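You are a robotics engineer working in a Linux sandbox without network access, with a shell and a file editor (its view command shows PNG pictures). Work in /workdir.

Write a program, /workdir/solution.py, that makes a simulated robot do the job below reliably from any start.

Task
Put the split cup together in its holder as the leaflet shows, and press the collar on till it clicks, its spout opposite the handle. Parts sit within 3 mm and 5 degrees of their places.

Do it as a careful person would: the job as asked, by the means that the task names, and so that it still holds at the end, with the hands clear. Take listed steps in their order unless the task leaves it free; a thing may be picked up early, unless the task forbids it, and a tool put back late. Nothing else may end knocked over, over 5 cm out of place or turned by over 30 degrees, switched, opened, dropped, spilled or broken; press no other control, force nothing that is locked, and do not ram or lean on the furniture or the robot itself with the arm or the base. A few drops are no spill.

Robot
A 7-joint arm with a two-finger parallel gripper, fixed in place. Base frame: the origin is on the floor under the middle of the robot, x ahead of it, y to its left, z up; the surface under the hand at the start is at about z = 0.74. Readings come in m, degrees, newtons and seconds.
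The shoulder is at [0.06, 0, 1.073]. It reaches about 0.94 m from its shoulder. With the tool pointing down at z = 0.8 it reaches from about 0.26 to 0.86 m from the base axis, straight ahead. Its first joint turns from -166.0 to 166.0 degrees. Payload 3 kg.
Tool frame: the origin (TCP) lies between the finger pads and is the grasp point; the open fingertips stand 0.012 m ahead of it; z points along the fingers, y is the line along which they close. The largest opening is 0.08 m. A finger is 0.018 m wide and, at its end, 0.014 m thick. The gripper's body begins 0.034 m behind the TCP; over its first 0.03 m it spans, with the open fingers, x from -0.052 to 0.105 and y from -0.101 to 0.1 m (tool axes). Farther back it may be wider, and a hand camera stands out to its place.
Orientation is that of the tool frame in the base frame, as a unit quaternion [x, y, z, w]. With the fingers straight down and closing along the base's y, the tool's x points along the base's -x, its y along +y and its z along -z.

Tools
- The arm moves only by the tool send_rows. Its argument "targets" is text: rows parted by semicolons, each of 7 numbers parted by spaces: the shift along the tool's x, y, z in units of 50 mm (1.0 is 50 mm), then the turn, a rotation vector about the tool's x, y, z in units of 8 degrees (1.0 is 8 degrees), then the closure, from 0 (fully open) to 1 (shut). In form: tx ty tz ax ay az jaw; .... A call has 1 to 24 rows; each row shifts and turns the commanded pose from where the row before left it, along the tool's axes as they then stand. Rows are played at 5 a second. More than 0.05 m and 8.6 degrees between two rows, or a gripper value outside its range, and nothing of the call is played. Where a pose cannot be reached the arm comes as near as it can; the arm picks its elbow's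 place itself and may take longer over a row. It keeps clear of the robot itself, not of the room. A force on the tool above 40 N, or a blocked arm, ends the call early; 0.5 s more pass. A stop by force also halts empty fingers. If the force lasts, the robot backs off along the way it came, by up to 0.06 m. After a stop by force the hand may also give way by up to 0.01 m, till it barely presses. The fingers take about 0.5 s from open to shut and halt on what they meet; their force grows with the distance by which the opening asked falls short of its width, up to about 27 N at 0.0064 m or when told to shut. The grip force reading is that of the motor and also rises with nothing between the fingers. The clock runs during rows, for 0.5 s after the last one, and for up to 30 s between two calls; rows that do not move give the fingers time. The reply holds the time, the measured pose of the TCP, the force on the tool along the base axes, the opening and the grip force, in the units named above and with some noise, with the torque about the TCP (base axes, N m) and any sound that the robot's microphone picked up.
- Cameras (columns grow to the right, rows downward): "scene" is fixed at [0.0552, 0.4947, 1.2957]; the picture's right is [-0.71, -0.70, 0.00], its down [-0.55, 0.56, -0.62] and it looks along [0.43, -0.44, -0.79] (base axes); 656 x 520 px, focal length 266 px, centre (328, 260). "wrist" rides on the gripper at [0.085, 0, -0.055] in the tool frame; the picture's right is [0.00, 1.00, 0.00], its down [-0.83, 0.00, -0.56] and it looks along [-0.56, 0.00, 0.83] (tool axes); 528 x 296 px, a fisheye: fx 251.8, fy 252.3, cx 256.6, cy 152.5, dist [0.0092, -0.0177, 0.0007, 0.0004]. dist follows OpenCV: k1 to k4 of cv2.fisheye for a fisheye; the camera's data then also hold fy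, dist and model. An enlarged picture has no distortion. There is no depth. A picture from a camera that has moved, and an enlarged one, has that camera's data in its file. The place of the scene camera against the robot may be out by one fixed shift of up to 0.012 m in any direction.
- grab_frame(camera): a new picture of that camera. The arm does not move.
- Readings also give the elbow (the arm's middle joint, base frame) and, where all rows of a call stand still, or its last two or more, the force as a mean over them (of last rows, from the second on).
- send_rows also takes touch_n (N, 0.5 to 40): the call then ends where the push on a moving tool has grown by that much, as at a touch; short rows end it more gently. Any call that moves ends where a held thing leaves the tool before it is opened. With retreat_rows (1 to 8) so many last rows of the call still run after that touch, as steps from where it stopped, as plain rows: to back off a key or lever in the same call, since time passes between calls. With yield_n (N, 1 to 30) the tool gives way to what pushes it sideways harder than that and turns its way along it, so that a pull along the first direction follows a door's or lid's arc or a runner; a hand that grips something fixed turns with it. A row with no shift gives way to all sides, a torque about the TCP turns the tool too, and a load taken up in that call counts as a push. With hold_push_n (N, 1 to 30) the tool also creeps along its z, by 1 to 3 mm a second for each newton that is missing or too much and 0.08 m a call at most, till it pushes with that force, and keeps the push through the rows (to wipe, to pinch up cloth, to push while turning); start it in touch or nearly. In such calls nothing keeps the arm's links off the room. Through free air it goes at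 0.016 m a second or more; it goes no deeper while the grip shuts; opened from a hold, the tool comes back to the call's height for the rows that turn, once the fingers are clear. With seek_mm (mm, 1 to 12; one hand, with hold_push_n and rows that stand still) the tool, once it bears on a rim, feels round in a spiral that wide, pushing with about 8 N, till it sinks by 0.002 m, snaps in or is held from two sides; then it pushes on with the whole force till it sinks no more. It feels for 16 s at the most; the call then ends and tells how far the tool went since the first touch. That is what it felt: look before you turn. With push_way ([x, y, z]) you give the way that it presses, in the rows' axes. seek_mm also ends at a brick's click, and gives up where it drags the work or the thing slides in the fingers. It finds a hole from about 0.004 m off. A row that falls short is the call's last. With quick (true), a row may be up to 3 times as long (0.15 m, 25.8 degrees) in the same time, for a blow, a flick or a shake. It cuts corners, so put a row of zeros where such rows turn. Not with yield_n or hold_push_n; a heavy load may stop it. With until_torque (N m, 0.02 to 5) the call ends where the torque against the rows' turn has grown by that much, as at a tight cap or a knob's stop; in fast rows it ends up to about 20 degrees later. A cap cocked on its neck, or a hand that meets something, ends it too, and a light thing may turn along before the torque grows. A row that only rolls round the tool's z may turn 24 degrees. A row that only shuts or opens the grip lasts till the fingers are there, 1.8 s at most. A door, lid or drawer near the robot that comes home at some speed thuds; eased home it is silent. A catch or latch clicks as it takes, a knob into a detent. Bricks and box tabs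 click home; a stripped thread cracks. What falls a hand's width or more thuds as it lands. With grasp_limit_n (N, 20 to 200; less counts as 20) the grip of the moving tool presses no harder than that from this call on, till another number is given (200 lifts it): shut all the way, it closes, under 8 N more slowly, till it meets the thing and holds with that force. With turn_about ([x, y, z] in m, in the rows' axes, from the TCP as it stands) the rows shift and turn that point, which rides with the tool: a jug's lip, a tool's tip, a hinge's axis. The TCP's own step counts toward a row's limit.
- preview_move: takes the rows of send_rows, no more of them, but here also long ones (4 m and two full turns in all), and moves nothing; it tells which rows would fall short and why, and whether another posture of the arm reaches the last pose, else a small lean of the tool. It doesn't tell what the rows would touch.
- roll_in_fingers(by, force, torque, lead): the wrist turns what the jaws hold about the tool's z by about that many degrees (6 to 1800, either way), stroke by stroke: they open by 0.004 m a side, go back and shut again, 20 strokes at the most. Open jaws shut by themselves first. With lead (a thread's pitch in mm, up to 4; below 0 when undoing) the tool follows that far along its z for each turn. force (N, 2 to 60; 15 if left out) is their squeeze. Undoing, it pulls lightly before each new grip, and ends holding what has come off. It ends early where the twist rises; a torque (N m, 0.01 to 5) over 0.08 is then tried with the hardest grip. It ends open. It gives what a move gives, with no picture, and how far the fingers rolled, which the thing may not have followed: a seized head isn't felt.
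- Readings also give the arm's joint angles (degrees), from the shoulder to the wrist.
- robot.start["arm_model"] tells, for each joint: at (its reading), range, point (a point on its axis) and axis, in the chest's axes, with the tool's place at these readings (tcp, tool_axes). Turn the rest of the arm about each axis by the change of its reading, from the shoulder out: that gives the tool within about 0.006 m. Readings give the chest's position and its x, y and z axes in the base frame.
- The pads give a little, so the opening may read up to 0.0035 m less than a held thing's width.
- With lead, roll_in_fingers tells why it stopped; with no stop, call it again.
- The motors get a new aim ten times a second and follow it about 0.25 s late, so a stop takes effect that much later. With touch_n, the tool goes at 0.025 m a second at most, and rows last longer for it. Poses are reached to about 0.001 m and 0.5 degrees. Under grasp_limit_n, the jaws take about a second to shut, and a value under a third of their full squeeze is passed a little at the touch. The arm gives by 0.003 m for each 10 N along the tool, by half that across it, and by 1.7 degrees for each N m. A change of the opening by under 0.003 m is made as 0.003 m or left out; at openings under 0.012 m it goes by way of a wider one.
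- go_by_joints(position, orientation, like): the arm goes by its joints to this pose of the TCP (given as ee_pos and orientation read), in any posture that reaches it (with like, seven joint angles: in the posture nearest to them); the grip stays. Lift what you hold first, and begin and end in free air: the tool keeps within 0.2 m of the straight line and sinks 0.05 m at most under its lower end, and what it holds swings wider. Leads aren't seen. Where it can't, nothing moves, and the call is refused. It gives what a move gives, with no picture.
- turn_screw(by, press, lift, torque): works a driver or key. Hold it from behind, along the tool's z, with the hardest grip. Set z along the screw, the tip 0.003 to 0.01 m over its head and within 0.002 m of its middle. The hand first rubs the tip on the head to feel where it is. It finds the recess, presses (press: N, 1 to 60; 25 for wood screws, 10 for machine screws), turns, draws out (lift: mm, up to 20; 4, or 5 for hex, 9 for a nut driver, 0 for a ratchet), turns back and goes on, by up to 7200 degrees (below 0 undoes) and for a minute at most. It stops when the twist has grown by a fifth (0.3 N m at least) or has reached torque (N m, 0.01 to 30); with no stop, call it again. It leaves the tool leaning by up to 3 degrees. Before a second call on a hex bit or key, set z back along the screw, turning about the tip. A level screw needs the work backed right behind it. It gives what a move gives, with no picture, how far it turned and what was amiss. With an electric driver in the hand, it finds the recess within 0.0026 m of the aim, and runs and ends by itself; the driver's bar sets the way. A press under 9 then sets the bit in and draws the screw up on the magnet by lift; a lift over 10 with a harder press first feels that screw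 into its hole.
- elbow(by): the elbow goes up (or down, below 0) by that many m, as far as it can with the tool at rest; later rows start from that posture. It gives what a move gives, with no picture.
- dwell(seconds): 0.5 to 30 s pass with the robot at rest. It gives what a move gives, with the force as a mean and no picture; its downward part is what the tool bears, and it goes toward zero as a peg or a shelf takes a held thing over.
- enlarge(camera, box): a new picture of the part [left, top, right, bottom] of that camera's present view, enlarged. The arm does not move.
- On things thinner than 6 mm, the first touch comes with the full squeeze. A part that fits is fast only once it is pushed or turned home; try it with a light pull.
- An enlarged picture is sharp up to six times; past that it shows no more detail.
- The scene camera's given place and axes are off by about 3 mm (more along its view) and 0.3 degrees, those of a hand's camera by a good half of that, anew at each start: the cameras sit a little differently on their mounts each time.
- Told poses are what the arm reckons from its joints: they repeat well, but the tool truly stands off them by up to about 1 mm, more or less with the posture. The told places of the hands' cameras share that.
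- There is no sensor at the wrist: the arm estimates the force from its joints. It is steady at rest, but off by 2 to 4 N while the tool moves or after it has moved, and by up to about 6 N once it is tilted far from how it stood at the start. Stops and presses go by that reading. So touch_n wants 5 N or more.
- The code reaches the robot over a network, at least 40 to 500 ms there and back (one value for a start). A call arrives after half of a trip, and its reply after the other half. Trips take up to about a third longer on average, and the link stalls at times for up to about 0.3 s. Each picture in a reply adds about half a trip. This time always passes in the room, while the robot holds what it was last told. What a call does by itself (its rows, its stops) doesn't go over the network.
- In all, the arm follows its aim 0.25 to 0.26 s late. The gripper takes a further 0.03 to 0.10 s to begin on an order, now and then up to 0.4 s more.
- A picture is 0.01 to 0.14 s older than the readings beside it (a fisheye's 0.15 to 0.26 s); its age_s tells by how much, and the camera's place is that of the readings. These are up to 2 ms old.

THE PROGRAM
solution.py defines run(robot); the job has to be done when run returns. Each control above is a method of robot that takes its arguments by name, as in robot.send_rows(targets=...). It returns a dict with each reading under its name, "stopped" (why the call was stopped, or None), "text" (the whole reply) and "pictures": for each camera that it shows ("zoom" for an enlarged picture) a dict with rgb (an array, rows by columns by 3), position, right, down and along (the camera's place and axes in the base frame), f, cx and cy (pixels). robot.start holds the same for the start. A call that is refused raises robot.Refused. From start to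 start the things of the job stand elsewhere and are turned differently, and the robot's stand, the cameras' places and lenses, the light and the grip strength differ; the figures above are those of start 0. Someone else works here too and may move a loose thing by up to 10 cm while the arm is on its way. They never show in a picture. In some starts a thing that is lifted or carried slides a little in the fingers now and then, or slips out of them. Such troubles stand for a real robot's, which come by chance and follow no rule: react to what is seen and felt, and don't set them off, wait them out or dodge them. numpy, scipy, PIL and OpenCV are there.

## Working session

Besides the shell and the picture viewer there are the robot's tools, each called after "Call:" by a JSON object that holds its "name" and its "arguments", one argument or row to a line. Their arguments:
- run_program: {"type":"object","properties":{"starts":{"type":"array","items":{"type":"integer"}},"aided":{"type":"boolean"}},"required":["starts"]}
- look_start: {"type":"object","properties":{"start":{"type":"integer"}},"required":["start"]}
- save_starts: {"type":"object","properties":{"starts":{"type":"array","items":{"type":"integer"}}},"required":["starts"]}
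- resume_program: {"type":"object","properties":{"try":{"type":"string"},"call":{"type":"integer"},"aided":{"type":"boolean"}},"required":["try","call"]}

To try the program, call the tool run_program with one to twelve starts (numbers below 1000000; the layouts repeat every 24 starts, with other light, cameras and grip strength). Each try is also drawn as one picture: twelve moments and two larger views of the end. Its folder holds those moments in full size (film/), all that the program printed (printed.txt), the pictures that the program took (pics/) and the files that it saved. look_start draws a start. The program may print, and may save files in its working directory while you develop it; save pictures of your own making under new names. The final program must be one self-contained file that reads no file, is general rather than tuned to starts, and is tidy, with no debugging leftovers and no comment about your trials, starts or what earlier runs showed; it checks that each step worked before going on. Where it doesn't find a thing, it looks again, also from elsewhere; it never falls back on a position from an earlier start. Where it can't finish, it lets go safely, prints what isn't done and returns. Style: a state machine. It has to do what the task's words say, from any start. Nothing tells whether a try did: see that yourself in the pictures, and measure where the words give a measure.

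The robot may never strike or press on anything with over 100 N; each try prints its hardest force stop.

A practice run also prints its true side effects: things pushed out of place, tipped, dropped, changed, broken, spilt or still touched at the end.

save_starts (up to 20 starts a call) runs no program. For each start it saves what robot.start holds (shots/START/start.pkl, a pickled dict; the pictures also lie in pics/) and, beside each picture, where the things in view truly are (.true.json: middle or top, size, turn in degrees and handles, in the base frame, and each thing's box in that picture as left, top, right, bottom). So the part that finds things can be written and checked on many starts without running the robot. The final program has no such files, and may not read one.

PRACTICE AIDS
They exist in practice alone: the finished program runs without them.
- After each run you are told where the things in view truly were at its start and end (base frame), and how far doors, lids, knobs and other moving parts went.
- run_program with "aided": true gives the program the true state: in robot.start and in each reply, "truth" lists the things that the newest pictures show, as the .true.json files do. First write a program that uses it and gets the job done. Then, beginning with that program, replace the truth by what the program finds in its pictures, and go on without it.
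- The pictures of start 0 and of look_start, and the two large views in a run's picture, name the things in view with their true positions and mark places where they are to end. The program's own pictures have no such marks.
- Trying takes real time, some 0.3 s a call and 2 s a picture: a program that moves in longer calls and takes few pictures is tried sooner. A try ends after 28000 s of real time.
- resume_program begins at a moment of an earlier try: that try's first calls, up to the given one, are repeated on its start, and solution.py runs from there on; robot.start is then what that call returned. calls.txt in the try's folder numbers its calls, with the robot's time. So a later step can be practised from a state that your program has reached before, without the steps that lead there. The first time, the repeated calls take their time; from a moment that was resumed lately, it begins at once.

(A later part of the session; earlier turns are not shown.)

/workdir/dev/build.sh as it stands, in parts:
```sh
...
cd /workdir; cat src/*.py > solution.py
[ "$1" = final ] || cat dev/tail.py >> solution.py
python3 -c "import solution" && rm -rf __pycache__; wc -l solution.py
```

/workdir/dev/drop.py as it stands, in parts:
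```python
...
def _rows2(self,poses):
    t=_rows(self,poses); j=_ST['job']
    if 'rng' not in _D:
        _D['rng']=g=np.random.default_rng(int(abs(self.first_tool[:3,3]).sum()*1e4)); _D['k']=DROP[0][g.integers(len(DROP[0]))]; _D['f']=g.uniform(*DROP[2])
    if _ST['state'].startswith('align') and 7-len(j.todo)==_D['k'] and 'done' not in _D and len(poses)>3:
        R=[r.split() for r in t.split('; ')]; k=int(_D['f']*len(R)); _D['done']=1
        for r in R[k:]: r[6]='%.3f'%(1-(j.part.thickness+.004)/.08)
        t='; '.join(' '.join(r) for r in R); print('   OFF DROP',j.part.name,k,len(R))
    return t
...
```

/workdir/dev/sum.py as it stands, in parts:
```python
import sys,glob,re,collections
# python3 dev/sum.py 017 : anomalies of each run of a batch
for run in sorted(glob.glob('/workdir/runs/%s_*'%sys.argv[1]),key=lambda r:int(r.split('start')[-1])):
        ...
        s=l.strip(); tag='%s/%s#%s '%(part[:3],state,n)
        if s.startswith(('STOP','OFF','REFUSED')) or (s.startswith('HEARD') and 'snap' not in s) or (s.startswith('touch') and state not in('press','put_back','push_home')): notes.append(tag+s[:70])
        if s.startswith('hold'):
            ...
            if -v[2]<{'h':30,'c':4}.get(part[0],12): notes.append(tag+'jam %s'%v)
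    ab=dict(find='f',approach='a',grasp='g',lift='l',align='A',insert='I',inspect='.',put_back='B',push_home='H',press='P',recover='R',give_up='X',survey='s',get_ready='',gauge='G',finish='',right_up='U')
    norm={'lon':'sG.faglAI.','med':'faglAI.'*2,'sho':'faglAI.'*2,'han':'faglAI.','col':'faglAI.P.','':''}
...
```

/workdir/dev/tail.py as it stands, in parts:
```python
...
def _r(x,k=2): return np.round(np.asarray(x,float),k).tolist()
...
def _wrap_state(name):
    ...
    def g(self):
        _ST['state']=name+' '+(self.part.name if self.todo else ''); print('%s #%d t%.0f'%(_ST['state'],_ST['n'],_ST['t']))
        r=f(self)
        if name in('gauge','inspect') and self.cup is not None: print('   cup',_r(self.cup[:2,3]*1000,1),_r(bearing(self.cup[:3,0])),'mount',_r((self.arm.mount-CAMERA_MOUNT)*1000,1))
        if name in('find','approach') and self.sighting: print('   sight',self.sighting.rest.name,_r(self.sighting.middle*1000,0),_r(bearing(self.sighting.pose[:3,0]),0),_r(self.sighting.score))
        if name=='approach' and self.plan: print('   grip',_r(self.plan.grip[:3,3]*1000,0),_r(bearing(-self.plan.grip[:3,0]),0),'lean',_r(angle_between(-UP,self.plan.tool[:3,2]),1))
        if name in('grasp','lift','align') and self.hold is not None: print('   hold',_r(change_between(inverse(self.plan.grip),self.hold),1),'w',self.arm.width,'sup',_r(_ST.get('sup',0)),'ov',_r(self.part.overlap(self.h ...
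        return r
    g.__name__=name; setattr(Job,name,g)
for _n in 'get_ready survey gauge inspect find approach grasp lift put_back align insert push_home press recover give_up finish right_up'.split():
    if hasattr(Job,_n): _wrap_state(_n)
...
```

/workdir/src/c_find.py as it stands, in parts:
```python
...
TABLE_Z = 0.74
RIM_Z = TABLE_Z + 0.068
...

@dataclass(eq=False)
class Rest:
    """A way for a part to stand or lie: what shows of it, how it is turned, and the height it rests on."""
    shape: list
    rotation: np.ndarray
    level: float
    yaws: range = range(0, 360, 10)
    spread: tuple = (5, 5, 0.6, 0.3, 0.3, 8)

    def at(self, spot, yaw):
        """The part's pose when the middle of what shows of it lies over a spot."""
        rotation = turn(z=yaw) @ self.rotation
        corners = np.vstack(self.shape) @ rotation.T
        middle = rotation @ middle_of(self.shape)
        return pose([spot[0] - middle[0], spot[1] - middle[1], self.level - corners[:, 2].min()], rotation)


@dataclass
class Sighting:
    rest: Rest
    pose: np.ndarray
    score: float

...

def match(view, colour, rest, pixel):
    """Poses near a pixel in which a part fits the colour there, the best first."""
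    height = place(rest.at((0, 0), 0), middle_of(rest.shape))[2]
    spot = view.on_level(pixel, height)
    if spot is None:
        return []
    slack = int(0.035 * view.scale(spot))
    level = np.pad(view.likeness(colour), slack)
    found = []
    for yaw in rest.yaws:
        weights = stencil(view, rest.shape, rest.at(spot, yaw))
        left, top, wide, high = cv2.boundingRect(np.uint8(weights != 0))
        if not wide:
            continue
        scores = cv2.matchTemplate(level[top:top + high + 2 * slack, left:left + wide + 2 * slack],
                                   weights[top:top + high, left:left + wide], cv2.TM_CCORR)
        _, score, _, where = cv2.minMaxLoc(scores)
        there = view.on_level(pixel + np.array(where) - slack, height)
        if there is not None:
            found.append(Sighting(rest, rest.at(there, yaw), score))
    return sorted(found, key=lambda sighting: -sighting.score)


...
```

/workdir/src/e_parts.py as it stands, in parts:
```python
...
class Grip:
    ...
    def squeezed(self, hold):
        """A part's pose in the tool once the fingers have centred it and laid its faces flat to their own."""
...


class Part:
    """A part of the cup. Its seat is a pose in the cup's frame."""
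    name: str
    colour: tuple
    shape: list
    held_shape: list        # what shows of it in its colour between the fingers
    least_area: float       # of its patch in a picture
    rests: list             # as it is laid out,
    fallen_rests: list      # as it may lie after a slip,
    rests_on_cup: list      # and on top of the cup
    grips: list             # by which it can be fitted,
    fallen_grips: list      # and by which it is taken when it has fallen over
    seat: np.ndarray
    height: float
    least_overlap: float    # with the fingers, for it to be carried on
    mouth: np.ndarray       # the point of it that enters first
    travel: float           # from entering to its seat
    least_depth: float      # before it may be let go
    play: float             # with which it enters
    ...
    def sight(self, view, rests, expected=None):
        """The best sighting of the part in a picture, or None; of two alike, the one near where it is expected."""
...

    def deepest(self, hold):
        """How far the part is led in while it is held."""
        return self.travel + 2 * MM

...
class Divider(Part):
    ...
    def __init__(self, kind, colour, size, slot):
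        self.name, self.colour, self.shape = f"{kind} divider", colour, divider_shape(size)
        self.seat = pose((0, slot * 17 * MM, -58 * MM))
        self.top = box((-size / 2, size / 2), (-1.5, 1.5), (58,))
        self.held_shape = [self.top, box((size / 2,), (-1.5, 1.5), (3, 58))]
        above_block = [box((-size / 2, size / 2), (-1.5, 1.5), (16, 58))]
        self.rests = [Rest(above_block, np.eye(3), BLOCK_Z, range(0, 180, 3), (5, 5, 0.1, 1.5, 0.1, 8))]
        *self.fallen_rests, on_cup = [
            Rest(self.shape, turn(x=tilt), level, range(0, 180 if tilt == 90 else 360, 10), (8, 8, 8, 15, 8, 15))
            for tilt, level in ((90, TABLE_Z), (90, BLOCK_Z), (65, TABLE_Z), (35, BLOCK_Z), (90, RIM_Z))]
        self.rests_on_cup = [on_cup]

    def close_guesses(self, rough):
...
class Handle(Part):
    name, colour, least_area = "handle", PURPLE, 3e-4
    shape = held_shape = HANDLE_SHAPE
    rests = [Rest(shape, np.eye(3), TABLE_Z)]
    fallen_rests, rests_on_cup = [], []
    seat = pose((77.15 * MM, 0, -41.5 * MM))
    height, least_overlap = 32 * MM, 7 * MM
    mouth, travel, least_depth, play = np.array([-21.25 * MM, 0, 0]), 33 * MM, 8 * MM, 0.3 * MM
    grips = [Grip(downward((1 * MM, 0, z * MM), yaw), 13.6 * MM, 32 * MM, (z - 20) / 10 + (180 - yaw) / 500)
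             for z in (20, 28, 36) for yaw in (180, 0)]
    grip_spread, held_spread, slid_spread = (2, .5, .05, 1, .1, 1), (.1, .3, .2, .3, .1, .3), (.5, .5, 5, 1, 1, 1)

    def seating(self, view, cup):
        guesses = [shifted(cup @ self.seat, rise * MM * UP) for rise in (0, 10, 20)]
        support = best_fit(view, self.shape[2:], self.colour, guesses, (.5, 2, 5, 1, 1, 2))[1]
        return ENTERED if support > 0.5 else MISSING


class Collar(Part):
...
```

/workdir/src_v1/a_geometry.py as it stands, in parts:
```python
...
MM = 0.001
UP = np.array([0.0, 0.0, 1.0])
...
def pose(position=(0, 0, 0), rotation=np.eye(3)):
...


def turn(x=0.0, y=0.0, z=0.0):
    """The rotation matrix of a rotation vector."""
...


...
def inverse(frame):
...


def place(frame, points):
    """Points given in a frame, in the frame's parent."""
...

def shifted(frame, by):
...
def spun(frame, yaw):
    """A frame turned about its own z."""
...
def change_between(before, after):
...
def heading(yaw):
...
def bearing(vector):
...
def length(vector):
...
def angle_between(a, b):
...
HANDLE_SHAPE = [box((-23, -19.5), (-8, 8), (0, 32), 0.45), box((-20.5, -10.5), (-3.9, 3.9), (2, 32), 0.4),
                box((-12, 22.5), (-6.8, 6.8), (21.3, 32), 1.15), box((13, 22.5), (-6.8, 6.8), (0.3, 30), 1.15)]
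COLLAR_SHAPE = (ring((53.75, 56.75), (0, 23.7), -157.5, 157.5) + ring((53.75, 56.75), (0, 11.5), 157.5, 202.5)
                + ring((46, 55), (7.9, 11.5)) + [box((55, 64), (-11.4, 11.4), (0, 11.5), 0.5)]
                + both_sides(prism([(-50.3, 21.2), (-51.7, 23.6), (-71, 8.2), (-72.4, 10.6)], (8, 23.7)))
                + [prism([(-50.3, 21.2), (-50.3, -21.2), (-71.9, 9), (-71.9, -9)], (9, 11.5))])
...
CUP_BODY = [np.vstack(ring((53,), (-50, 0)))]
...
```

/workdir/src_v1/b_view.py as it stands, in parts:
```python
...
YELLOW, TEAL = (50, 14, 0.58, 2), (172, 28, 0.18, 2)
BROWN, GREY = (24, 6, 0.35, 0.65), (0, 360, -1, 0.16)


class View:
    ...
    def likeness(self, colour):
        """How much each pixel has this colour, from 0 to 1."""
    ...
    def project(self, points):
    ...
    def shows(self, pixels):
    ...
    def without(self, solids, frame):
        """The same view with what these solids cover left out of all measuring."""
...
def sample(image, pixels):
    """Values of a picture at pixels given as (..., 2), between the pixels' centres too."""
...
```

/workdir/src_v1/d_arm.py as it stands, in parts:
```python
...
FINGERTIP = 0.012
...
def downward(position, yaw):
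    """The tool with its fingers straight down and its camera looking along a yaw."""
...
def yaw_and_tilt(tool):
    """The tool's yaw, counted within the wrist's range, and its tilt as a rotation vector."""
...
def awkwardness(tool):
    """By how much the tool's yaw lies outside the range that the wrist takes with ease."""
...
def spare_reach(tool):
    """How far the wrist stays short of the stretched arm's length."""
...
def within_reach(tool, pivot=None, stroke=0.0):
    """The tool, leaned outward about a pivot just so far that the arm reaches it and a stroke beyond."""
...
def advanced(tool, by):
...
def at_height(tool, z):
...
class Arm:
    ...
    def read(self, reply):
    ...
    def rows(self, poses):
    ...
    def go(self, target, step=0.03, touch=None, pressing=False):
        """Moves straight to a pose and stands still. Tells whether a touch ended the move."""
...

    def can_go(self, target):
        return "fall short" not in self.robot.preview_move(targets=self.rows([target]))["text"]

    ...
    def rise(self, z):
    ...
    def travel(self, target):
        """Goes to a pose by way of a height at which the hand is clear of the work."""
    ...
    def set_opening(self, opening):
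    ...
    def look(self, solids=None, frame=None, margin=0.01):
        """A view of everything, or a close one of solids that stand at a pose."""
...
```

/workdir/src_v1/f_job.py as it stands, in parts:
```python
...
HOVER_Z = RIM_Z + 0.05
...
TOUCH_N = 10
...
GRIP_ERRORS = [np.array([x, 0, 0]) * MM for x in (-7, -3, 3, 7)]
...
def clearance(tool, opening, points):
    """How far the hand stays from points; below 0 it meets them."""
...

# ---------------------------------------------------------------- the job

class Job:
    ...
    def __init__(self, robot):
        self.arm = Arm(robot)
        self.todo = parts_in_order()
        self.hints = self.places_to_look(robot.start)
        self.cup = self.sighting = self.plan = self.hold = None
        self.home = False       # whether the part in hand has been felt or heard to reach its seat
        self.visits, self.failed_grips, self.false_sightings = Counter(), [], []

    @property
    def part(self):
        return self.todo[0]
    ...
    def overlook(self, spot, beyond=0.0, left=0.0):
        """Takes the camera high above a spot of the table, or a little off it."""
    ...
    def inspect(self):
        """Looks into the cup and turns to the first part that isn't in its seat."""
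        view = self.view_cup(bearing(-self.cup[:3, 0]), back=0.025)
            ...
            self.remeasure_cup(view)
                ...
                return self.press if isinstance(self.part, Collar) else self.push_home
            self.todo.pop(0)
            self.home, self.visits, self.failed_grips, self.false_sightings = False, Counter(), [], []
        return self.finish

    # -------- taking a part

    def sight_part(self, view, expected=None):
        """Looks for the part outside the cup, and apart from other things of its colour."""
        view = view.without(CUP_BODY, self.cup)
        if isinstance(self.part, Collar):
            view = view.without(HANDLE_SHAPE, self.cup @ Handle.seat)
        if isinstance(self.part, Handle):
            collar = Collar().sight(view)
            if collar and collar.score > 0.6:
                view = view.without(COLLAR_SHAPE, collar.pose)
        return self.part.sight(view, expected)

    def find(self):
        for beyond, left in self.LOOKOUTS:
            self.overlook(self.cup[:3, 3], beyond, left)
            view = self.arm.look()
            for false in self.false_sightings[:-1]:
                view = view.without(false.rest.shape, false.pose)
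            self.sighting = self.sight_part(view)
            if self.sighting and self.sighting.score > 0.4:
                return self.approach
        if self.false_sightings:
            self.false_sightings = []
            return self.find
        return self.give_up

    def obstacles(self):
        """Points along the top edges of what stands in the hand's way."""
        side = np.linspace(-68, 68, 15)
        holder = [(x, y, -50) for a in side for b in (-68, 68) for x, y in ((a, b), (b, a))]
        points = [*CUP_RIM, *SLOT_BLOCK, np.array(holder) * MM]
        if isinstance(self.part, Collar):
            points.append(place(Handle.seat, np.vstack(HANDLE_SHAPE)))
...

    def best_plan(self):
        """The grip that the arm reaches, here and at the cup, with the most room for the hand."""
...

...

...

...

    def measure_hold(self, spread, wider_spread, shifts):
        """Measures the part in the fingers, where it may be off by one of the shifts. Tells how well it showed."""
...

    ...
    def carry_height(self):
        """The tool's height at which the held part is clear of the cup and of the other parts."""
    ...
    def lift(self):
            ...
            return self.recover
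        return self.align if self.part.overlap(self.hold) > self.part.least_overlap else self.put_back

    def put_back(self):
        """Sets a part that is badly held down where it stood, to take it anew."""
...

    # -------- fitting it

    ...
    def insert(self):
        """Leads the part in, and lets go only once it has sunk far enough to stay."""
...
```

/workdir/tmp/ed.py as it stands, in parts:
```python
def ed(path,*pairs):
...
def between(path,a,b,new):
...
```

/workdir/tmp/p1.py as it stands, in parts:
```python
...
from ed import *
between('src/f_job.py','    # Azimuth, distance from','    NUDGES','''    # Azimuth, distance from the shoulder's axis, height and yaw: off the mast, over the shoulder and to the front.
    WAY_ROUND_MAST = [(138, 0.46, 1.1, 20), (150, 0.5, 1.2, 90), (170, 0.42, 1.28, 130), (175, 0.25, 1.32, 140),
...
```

View /workdir/tmp/a.png

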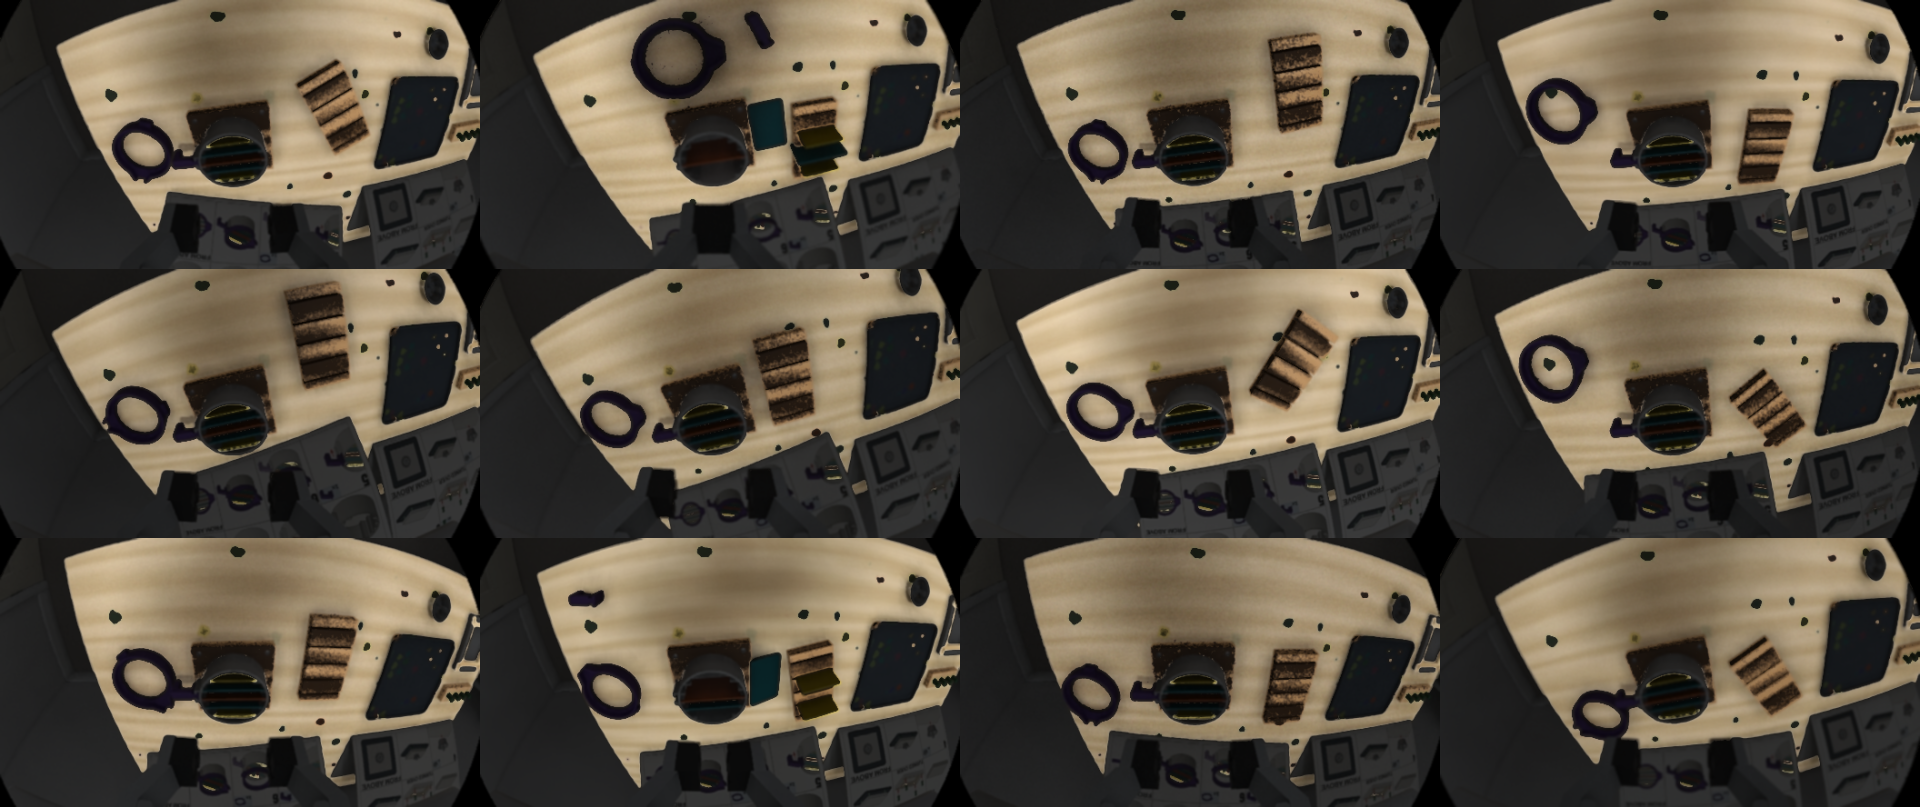

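```bash
cd /workdir; python3 - <<'E'
import sys; sys.path.insert(0,'tmp')
from ed import *
ed('src/b_view.py','''BROWN, GREY = (24, 6, 0.35, 0.65), (0, 360, -1, 0.16)''','''BROWN, GREY = (24, 6, 0.35, 0.65), (0, 360, -1, 0.16)
BARE_WOOD = (38, 6.5, 0.2, 0.5)''')
ed('src/c_find.py','''def match(view, colour''','''def open_spot(view, colour, start, spots):
    """Of some spots on the table, the one with the least in the way of a part that is drawn there."""
    free = np.maximum(view.likeness(BARE_WOOD), view.likeness(colour))
    disc = np.array([radius * heading(angle) for radius in (0.3, 0.6, 0.8, 1) for angle in range(0, 360, 20)])

    def clutter(points):
        pixels = view.project(points * (1, 1, 0) + TABLE_Z * UP)
        return 1 - (sample(free, pixels) * view.shows(pixels)).mean()

    def cost(spot):
        way = np.linspace(start, spot, 12)[:, None] + 0.035 * disc
        return clutter(spot + 0.065 * disc) + length(spot - start) * (0.5 + 10 * clutter(way))

    return min(spots, key=cost)


def match(view, colour''')
ed('src/d_arm.py','''    def can_go(self''','''    def draw_along(self, by, push):
        """Moves sideways and all the while presses down on what the fingertips touch."""
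        poses = [shifted(self.aim, by * share) for share in np.linspace(0, 1, 24)]
        self.read(self.robot.send_rows(targets=self.rows(poses), hold_push_n=push))
        self.aim = self.tool

    def can_go(self''')
ed('src/e_parts.py','''    fallen_rests: list      # as it may lie after a slip,
    rests_on_cup: list      # and on top of the cup
''','''    fallen_rests: list      # and as it may lie after a slip
''','''as it is laid out,''','''as it is laid out''','''it can be fitted,''','''it can be fitted''',
'''        *self.fallen_rests, on_cup = [''','''        self.fallen_rests = [''','''        self.rests_on_cup = [on_cup]
''','',
'''    rests = [Rest(shape, np.eye(3), TABLE_Z)]
    fallen_rests, rests_on_cup = [], []
    seat = pose((77''','''    rests = [Rest(shape, np.eye(3), TABLE_Z)]
    fallen_rests = []
    seat = pose((77''','''    fallen_rests, rests_on_cup = [], []
''','''    fallen_rests = []
''',
'''    def deepest(self, hold):
        return self.height -''','''    def stopovers(self, cup, spot):
        """Flat on the cup, with its top edge jutting out over the rim."""
        return [cup @ pose((17 * heading(side) + 1.5 * UP) * MM, turn(z=side + 90) @ turn(x=90)) for side in (45, -45)]

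    def deepest(self, hold):
        return self.height -''',
'''    def deepest(self, hold):
        """How far''','''    def stopovers(self, cup, spot):
        """Poses in which it may be set down for a better grip, when it has fallen over at a spot."""
        raise NotImplementedError

    def deepest(self, hold):
        """How far''')
between('src/f_job.py','@dataclass\nclass Plan','# ---------------------------------------------------------------- the job','''@dataclass
class Plan:
    """How a part is to be moved: where it is, the grip on it, and where it goes."""
    stand: np.ndarray
    grip: Grip
    goal: np.ndarray

    @property
    def tool(self):
        return within_reach(self.stand @ self.grip.pose)

    @property
    def hover(self):
        return downward((*self.tool[:2, 3], HOVER_Z), yaw_and_tilt(self.tool)[0])


def strain(tool):
    """What speaks against a pose of the tool for the arm's sake."""
    return awkwardness(tool) / 5 + max(0.01 - spare_reach(tool), 0) * 100 - spare_reach(tool)


''')
ed('src/f_job.py','''        self.visits, self.failed_grips, self.false_sightings = Counter(), [], []

    @property''','''        self.any_fallen = False
        self.postponed = []
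        self.visits, self.failed_grips, self.false_sightings = Counter(), [], []

    @property''')
between('src/f_job.py','    def sight_part','    def obstacles','''    def sight_part(self, view, expected=None):
        """Looks for the part, apart from other things of its colour; for a standing one first."""
        part = self.part
        if isinstance(part, Collar):
            view = view.without(HANDLE_SHAPE, self.cup @ Handle.seat)
        if isinstance(part, Handle):
            collar = Collar().sight(view, Collar.rests)
            if collar and collar.score > 0.6:
                view = view.without(COLLAR_SHAPE, collar.pose)
        standing = part.sight(view.without(CUP_BODY, self.cup), part.rests, expected)
        if not self.any_fallen or (standing and standing.score > 0.75):
            return standing
        fallen = part.sight(view, part.fallen_rests, expected)
        in_cup = fallen and length(fallen.middle - self.cup[:3, 3]) < 0.05 and fallen.middle[2] < RIM_Z - 0.02
        return fallen if fallen and not in_cup and fallen.score > (standing.score if standing else 0) + 0.1 else standing

    def find(self):
        for beyond, left in self.LOOKOUTS:
            self.overlook(self.cup[:3, 3], beyond, left)
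            view = self.overview = self.arm.look()
            for false in self.false_sightings[:-1]:
                view = view.without(false.rest.shape, false.pose)
            self.sighting = self.sight_part(view)
            if self.sighting and self.sighting.score > 0.4:
                return self.approach
        if self.any_fallen and not self.false_sightings:
            return self.give_up
        self.any_fallen, self.false_sightings = True, []
        return self.find

''')
between('src/f_job.py','    def best_plan','    def measure_hold','''    def crowding(self, tool, opening):
        """What speaks against a pose of the tool for want of room."""
        return max(0.012 - clearance(tool, opening, self.obstacles()), 0) * 400

    def best_of(self, plans):
        """The plan that the arm reaches, at both its ends, with the most room for the hand."""
        def cost(plan):
            take, put = plan.stand @ plan.grip.pose, plan.goal @ plan.grip.pose
            failures = sum(length(change_between(take, tool)) < 6 for tool in self.failed_grips)
            return (strain(take) + strain(put) + self.crowding(plan.tool, plan.grip.opening) + plan.grip.drawback
                    + 2 * failures + length(change_between(take, self.arm.tool)) / 1000)

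        return min(plans, key=cost)

    def best_plan(self):
        part, stand = self.part, self.sighting.pose
        if self.sighting.fallen:
            goals = part.stopovers(self.cup, self.sighting.middle)
            return self.best_of(Plan(stand, grip, goal) for grip in part.fallen_grips for goal in goals)
        return self.best_of(Plan(spun(stand, yaw), grip, self.cup @ part.seat)
                            for grip in part.grips for yaw in part.alike)

    def approach(self):
        """Hovers over the part and looks closely, till it is where the hand expects it."""
        arm, last = self.arm, self.sighting
        self.plan = first = self.best_plan()
        arm.opening = first.grip.opening
        arm.travel(first.hover)
        self.sighting = self.sight_part(arm.look(self.part.shape, last.pose, 0.025), last.middle)
        if not self.sighting or self.sighting.score < 0.55:
            self.any_fallen = self.any_fallen or bool(self.false_sightings)
            self.false_sightings.append(last)
            self.failed_grips.append(first.tool)
            return self.find
        self.plan = self.best_plan()
        miss = change_between(first.hover, self.plan.hover)
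        if length(miss[:3]) > 12 or length(miss[3:]) > 12:
            return self.approach
        if isinstance(self.part, Divider) and angle_between(self.sighting.pose[:3, 2], UP) > 10:
            return self.size_up
        return self.grasp

    def holding(self):
        return -3 * MM < self.arm.width - self.plan.grip.width < 2 * MM and self.arm.width > 0.8 * MM

    def let_go(self):
        """Opens the fingers and draws them back."""
        self.hold = None
        self.arm.set_opening(self.plan.grip.opening)
        self.arm.go(advanced(self.arm.aim, -0.03))
        self.arm.rise(HOVER_Z)

    def grasp(self):
        arm, tool = self.arm, self.plan.tool
        arm.opening = self.plan.grip.opening
        arm.go(advanced(tool, min(tool[2, 3] - HOVER_Z + 0.01, -0.03)))
        arm.go(tool, step=0.005, touch=TOUCH_N, pressing=self.sighting.fallen)
        return self.pinch if arm.tool[2, 3] < tool[2, 3] + 2.5 * MM else self.back_off

    def pinch(self):
        """Shuts the fingers, and makes sure that they hold the part as planned."""
        part, grip = self.part, self.plan.grip
        self.hold = grip.squeezed(inverse(self.arm.tool) @ self.plan.stand)
        self.arm.set_opening(0)
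        if not self.holding():
            return self.back_off
        if self.sighting.fallen:
            return self.set_down
        if self.measure_hold(part.grip_spread, part.grip_spread, GRIP_ERRORS) < 0.25:
            return self.back_off
        self.hold = grip.squeezed(self.hold)
        return self.lift

    def back_off(self):
        self.failed_grips.append(self.plan.tool)
        self.let_go()
        return self.find

''')
between('src/f_job.py','    def put_back','    # -------- fitting it','''    def put_down(self, where):
        """Lowers the held part till it rests at a pose, and lets go."""
        tool = within_reach(where @ inverse(self.hold), where[:3, 3])
        self.arm.rise(self.carry_height())
        self.arm.go(at_height(tool, max(self.carry_height(), tool[2, 3] + 0.03)))
        self.arm.go(shifted(tool, 0.03 * UP), step=0.01, touch=TOUCH_N)
        self.arm.go(shifted(tool, -1 * MM * UP), step=0.004, touch=TOUCH_N, pressing=True)
        self.let_go()

    def put_back(self):
        """Sets a part that is badly held down where it stood, to take it anew."""
        self.put_down(self.plan.stand)
        return self.find

    # -------- a part that has fallen over

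    def size_up(self):
        """Decides how to go about a divider that doesn't stand in its slot."""
        place_in_line = sum(isinstance(part, Divider) for part in self.todo) - 1
        on_cup = length(self.sighting.middle - self.cup[:3, 3]) < 0.07 and self.sighting.middle[2] > RIM_Z - 0.01
        if place_in_line and not on_cup and self.part not in self.postponed:
            # The dividers that still stand in the block are in the hand's way.
            self.postponed.append(self.part)
            self.todo.insert(place_in_line, self.todo.pop(0))
            self.turn_to_next()
            return self.find
        tool = self.plan.stand @ self.plan.grip.pose
        propped = self.sighting.fallen and angle_between(tool[:3, 2], -UP) > 5
        cramped = clearance(tool, self.plan.grip.opening, self.obstacles()) < 0 or self.failed_grips
        return self.drag if propped or (cramped and not on_cup) else self.grasp

    def drag(self):
        """Presses on a divider that lies propped or hemmed in, and draws it out onto bare table."""
        arm, middle, cup = self.arm, self.sighting.middle, self.cup[:3, 3]
        spots = [middle + far * heading(way) for way in range(0, 360, 10) for far in np.arange(0.04, 0.2, 0.02)]
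        spots = [spot for spot in spots if length((spot - cup)[:2]) > 0.15 and azimuth_reach(spot) < 0.75]
        by = open_spot(self.overview, self.part.colour, middle, spots) - middle

        def cost(tool):
            way = [shifted(tool, by * share) for share in (0, 0.25, 0.5, 1)]
            return (max(strain(pose) + self.crowding(pose, 0) for pose in way) + 40 * length(tool[:3, 3] - middle)
                    + angle_between(tool[:3, 2], -UP) / 20)

        tips = place(self.sighting.pose, [np.array([x, 0, z]) * MM for x in (-20, 0, 20) for z in (13, 29, 45)])
        tool = min((advanced(downward(tip, yaw) @ pose(rotation=turn(y=lean)), -FINGERTIP)
                    for tip in tips for yaw in range(0, 360, 20) for lean in (0, 12)), key=cost)
        arm.opening = 0
        arm.travel(at_height(tool, HOVER_Z))
        arm.go(shifted(tool, 0.02 * UP), step=0.005, touch=TOUCH_N)
        arm.go(at_height(tool, TABLE_Z + FINGERTIP), step=0.004, touch=6, pressing=True)
        arm.draw_along(by, push=7)
        arm.rise(HOVER_Z)
        self.failed_grips = []
        return self.find

    def set_down(self):
        """Takes a part that had fallen over to where it can be gripped the usual way."""
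        self.put_down(self.plan.goal)
        return self.scoop if isinstance(self.part, Divider) else self.find

    def scoop(self):
        """Slips a finger under the divider's edge that juts out over the rim, and tips it up between the fingers."""
        arm, part, flat = self.arm, self.part, self.plan.goal
        raised = flat @ pose(rotation=turn(x=-52))
        grip = replace(part.grips[1], opening=40 * MM)
        self.sighting = replace(self.sighting, pose=raised)
        self.plan = self.best_of(Plan(spun(raised, yaw), grip, self.cup @ part.seat) for yaw in part.alike)
        edge = part.height * UP
        under = shifted(self.plan.tool, place(flat, edge) - place(raised, edge) + 16 * MM * raised[:3, 1])
        arm.opening = grip.opening
        arm.rise(RIM_Z + 0.07)
        arm.go(advanced(under, -0.07))
        if arm.go(under, step=0.004, touch=TOUCH_N):
            return self.back_off
        arm.go(self.plan.tool, step=0.003)
        return self.pinch

''')
ed('src/f_job.py','''            self.todo.pop(0)
            self.home, self.visits, self.failed_grips, self.false_sightings = False, Counter(), [], []
        return self.finish
''','''            self.todo.pop(0)
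            self.turn_to_next()
        return self.finish
''','''        self.home = False       # whether the part in hand has been felt or heard to reach its seat
        self.any_fallen = False
        self.postponed = []
        self.visits, self.failed_grips, self.false_sightings = Counter(), [], []
''','''        self.any_fallen, self.postponed = False, []
        self.turn_to_next()

    def turn_to_next(self):
        self.home = False       # whether the part has been felt or heard to reach its seat
        self.visits, self.failed_grips, self.false_sightings = Counter(), [], []
''','self.cup = self.sighting =','self.cup = self.overview = self.sighting =',
'''            return self.align
        self.hold = None
''','''            return self.set_down if self.sighting.fallen else self.align
        self.any_fallen = self.any_fallen or self.hold is not None
        self.hold = None
''','azimuth_reach(spot) < 0.75','spare_reach(downward(spot, 0)) > 0.02')
ed('dev/tail.py','self.sighting.rest.name','"t%.0f"%angle_between(UP,self.sighting.pose[:3,2])','_r(self.plan.grip[:3,3]*1000,0),_r(bearing(-self.plan.grip[:3,0]),0)','_r(self.plan.grip.pose[:3,3]*1000,0),_r(bearing(-self.plan.grip.pose[:3,0]),0)','inverse(self.plan.grip)','inverse(self.plan.grip.pose)',"in('grasp','lift','align')","in('pinch','lift','align')",'give_up finish right_up','give_up finish pinch back_off size_up drag set_down scoop')
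ed('dev/drop.py','j.part.thickness','j.plan.grip.width')
ed('dev/sum.py',"right_up='U'","pinch='',back_off='b',size_up='Z',drag='D',set_down='S',scoop='C'","('press','put_back','push_home')","('press','put_back','push_home','drag','set_down')")
E
grep -n "thickness\|part.opening\|squeezed" src/f_job.py; dev/build.sh
```

```text
277:        self.hold = grip.squeezed(inverse(self.arm.tool) @ self.plan.stand)
285:        self.hold = grip.squeezed(self.hold)
1391 solution.py
```

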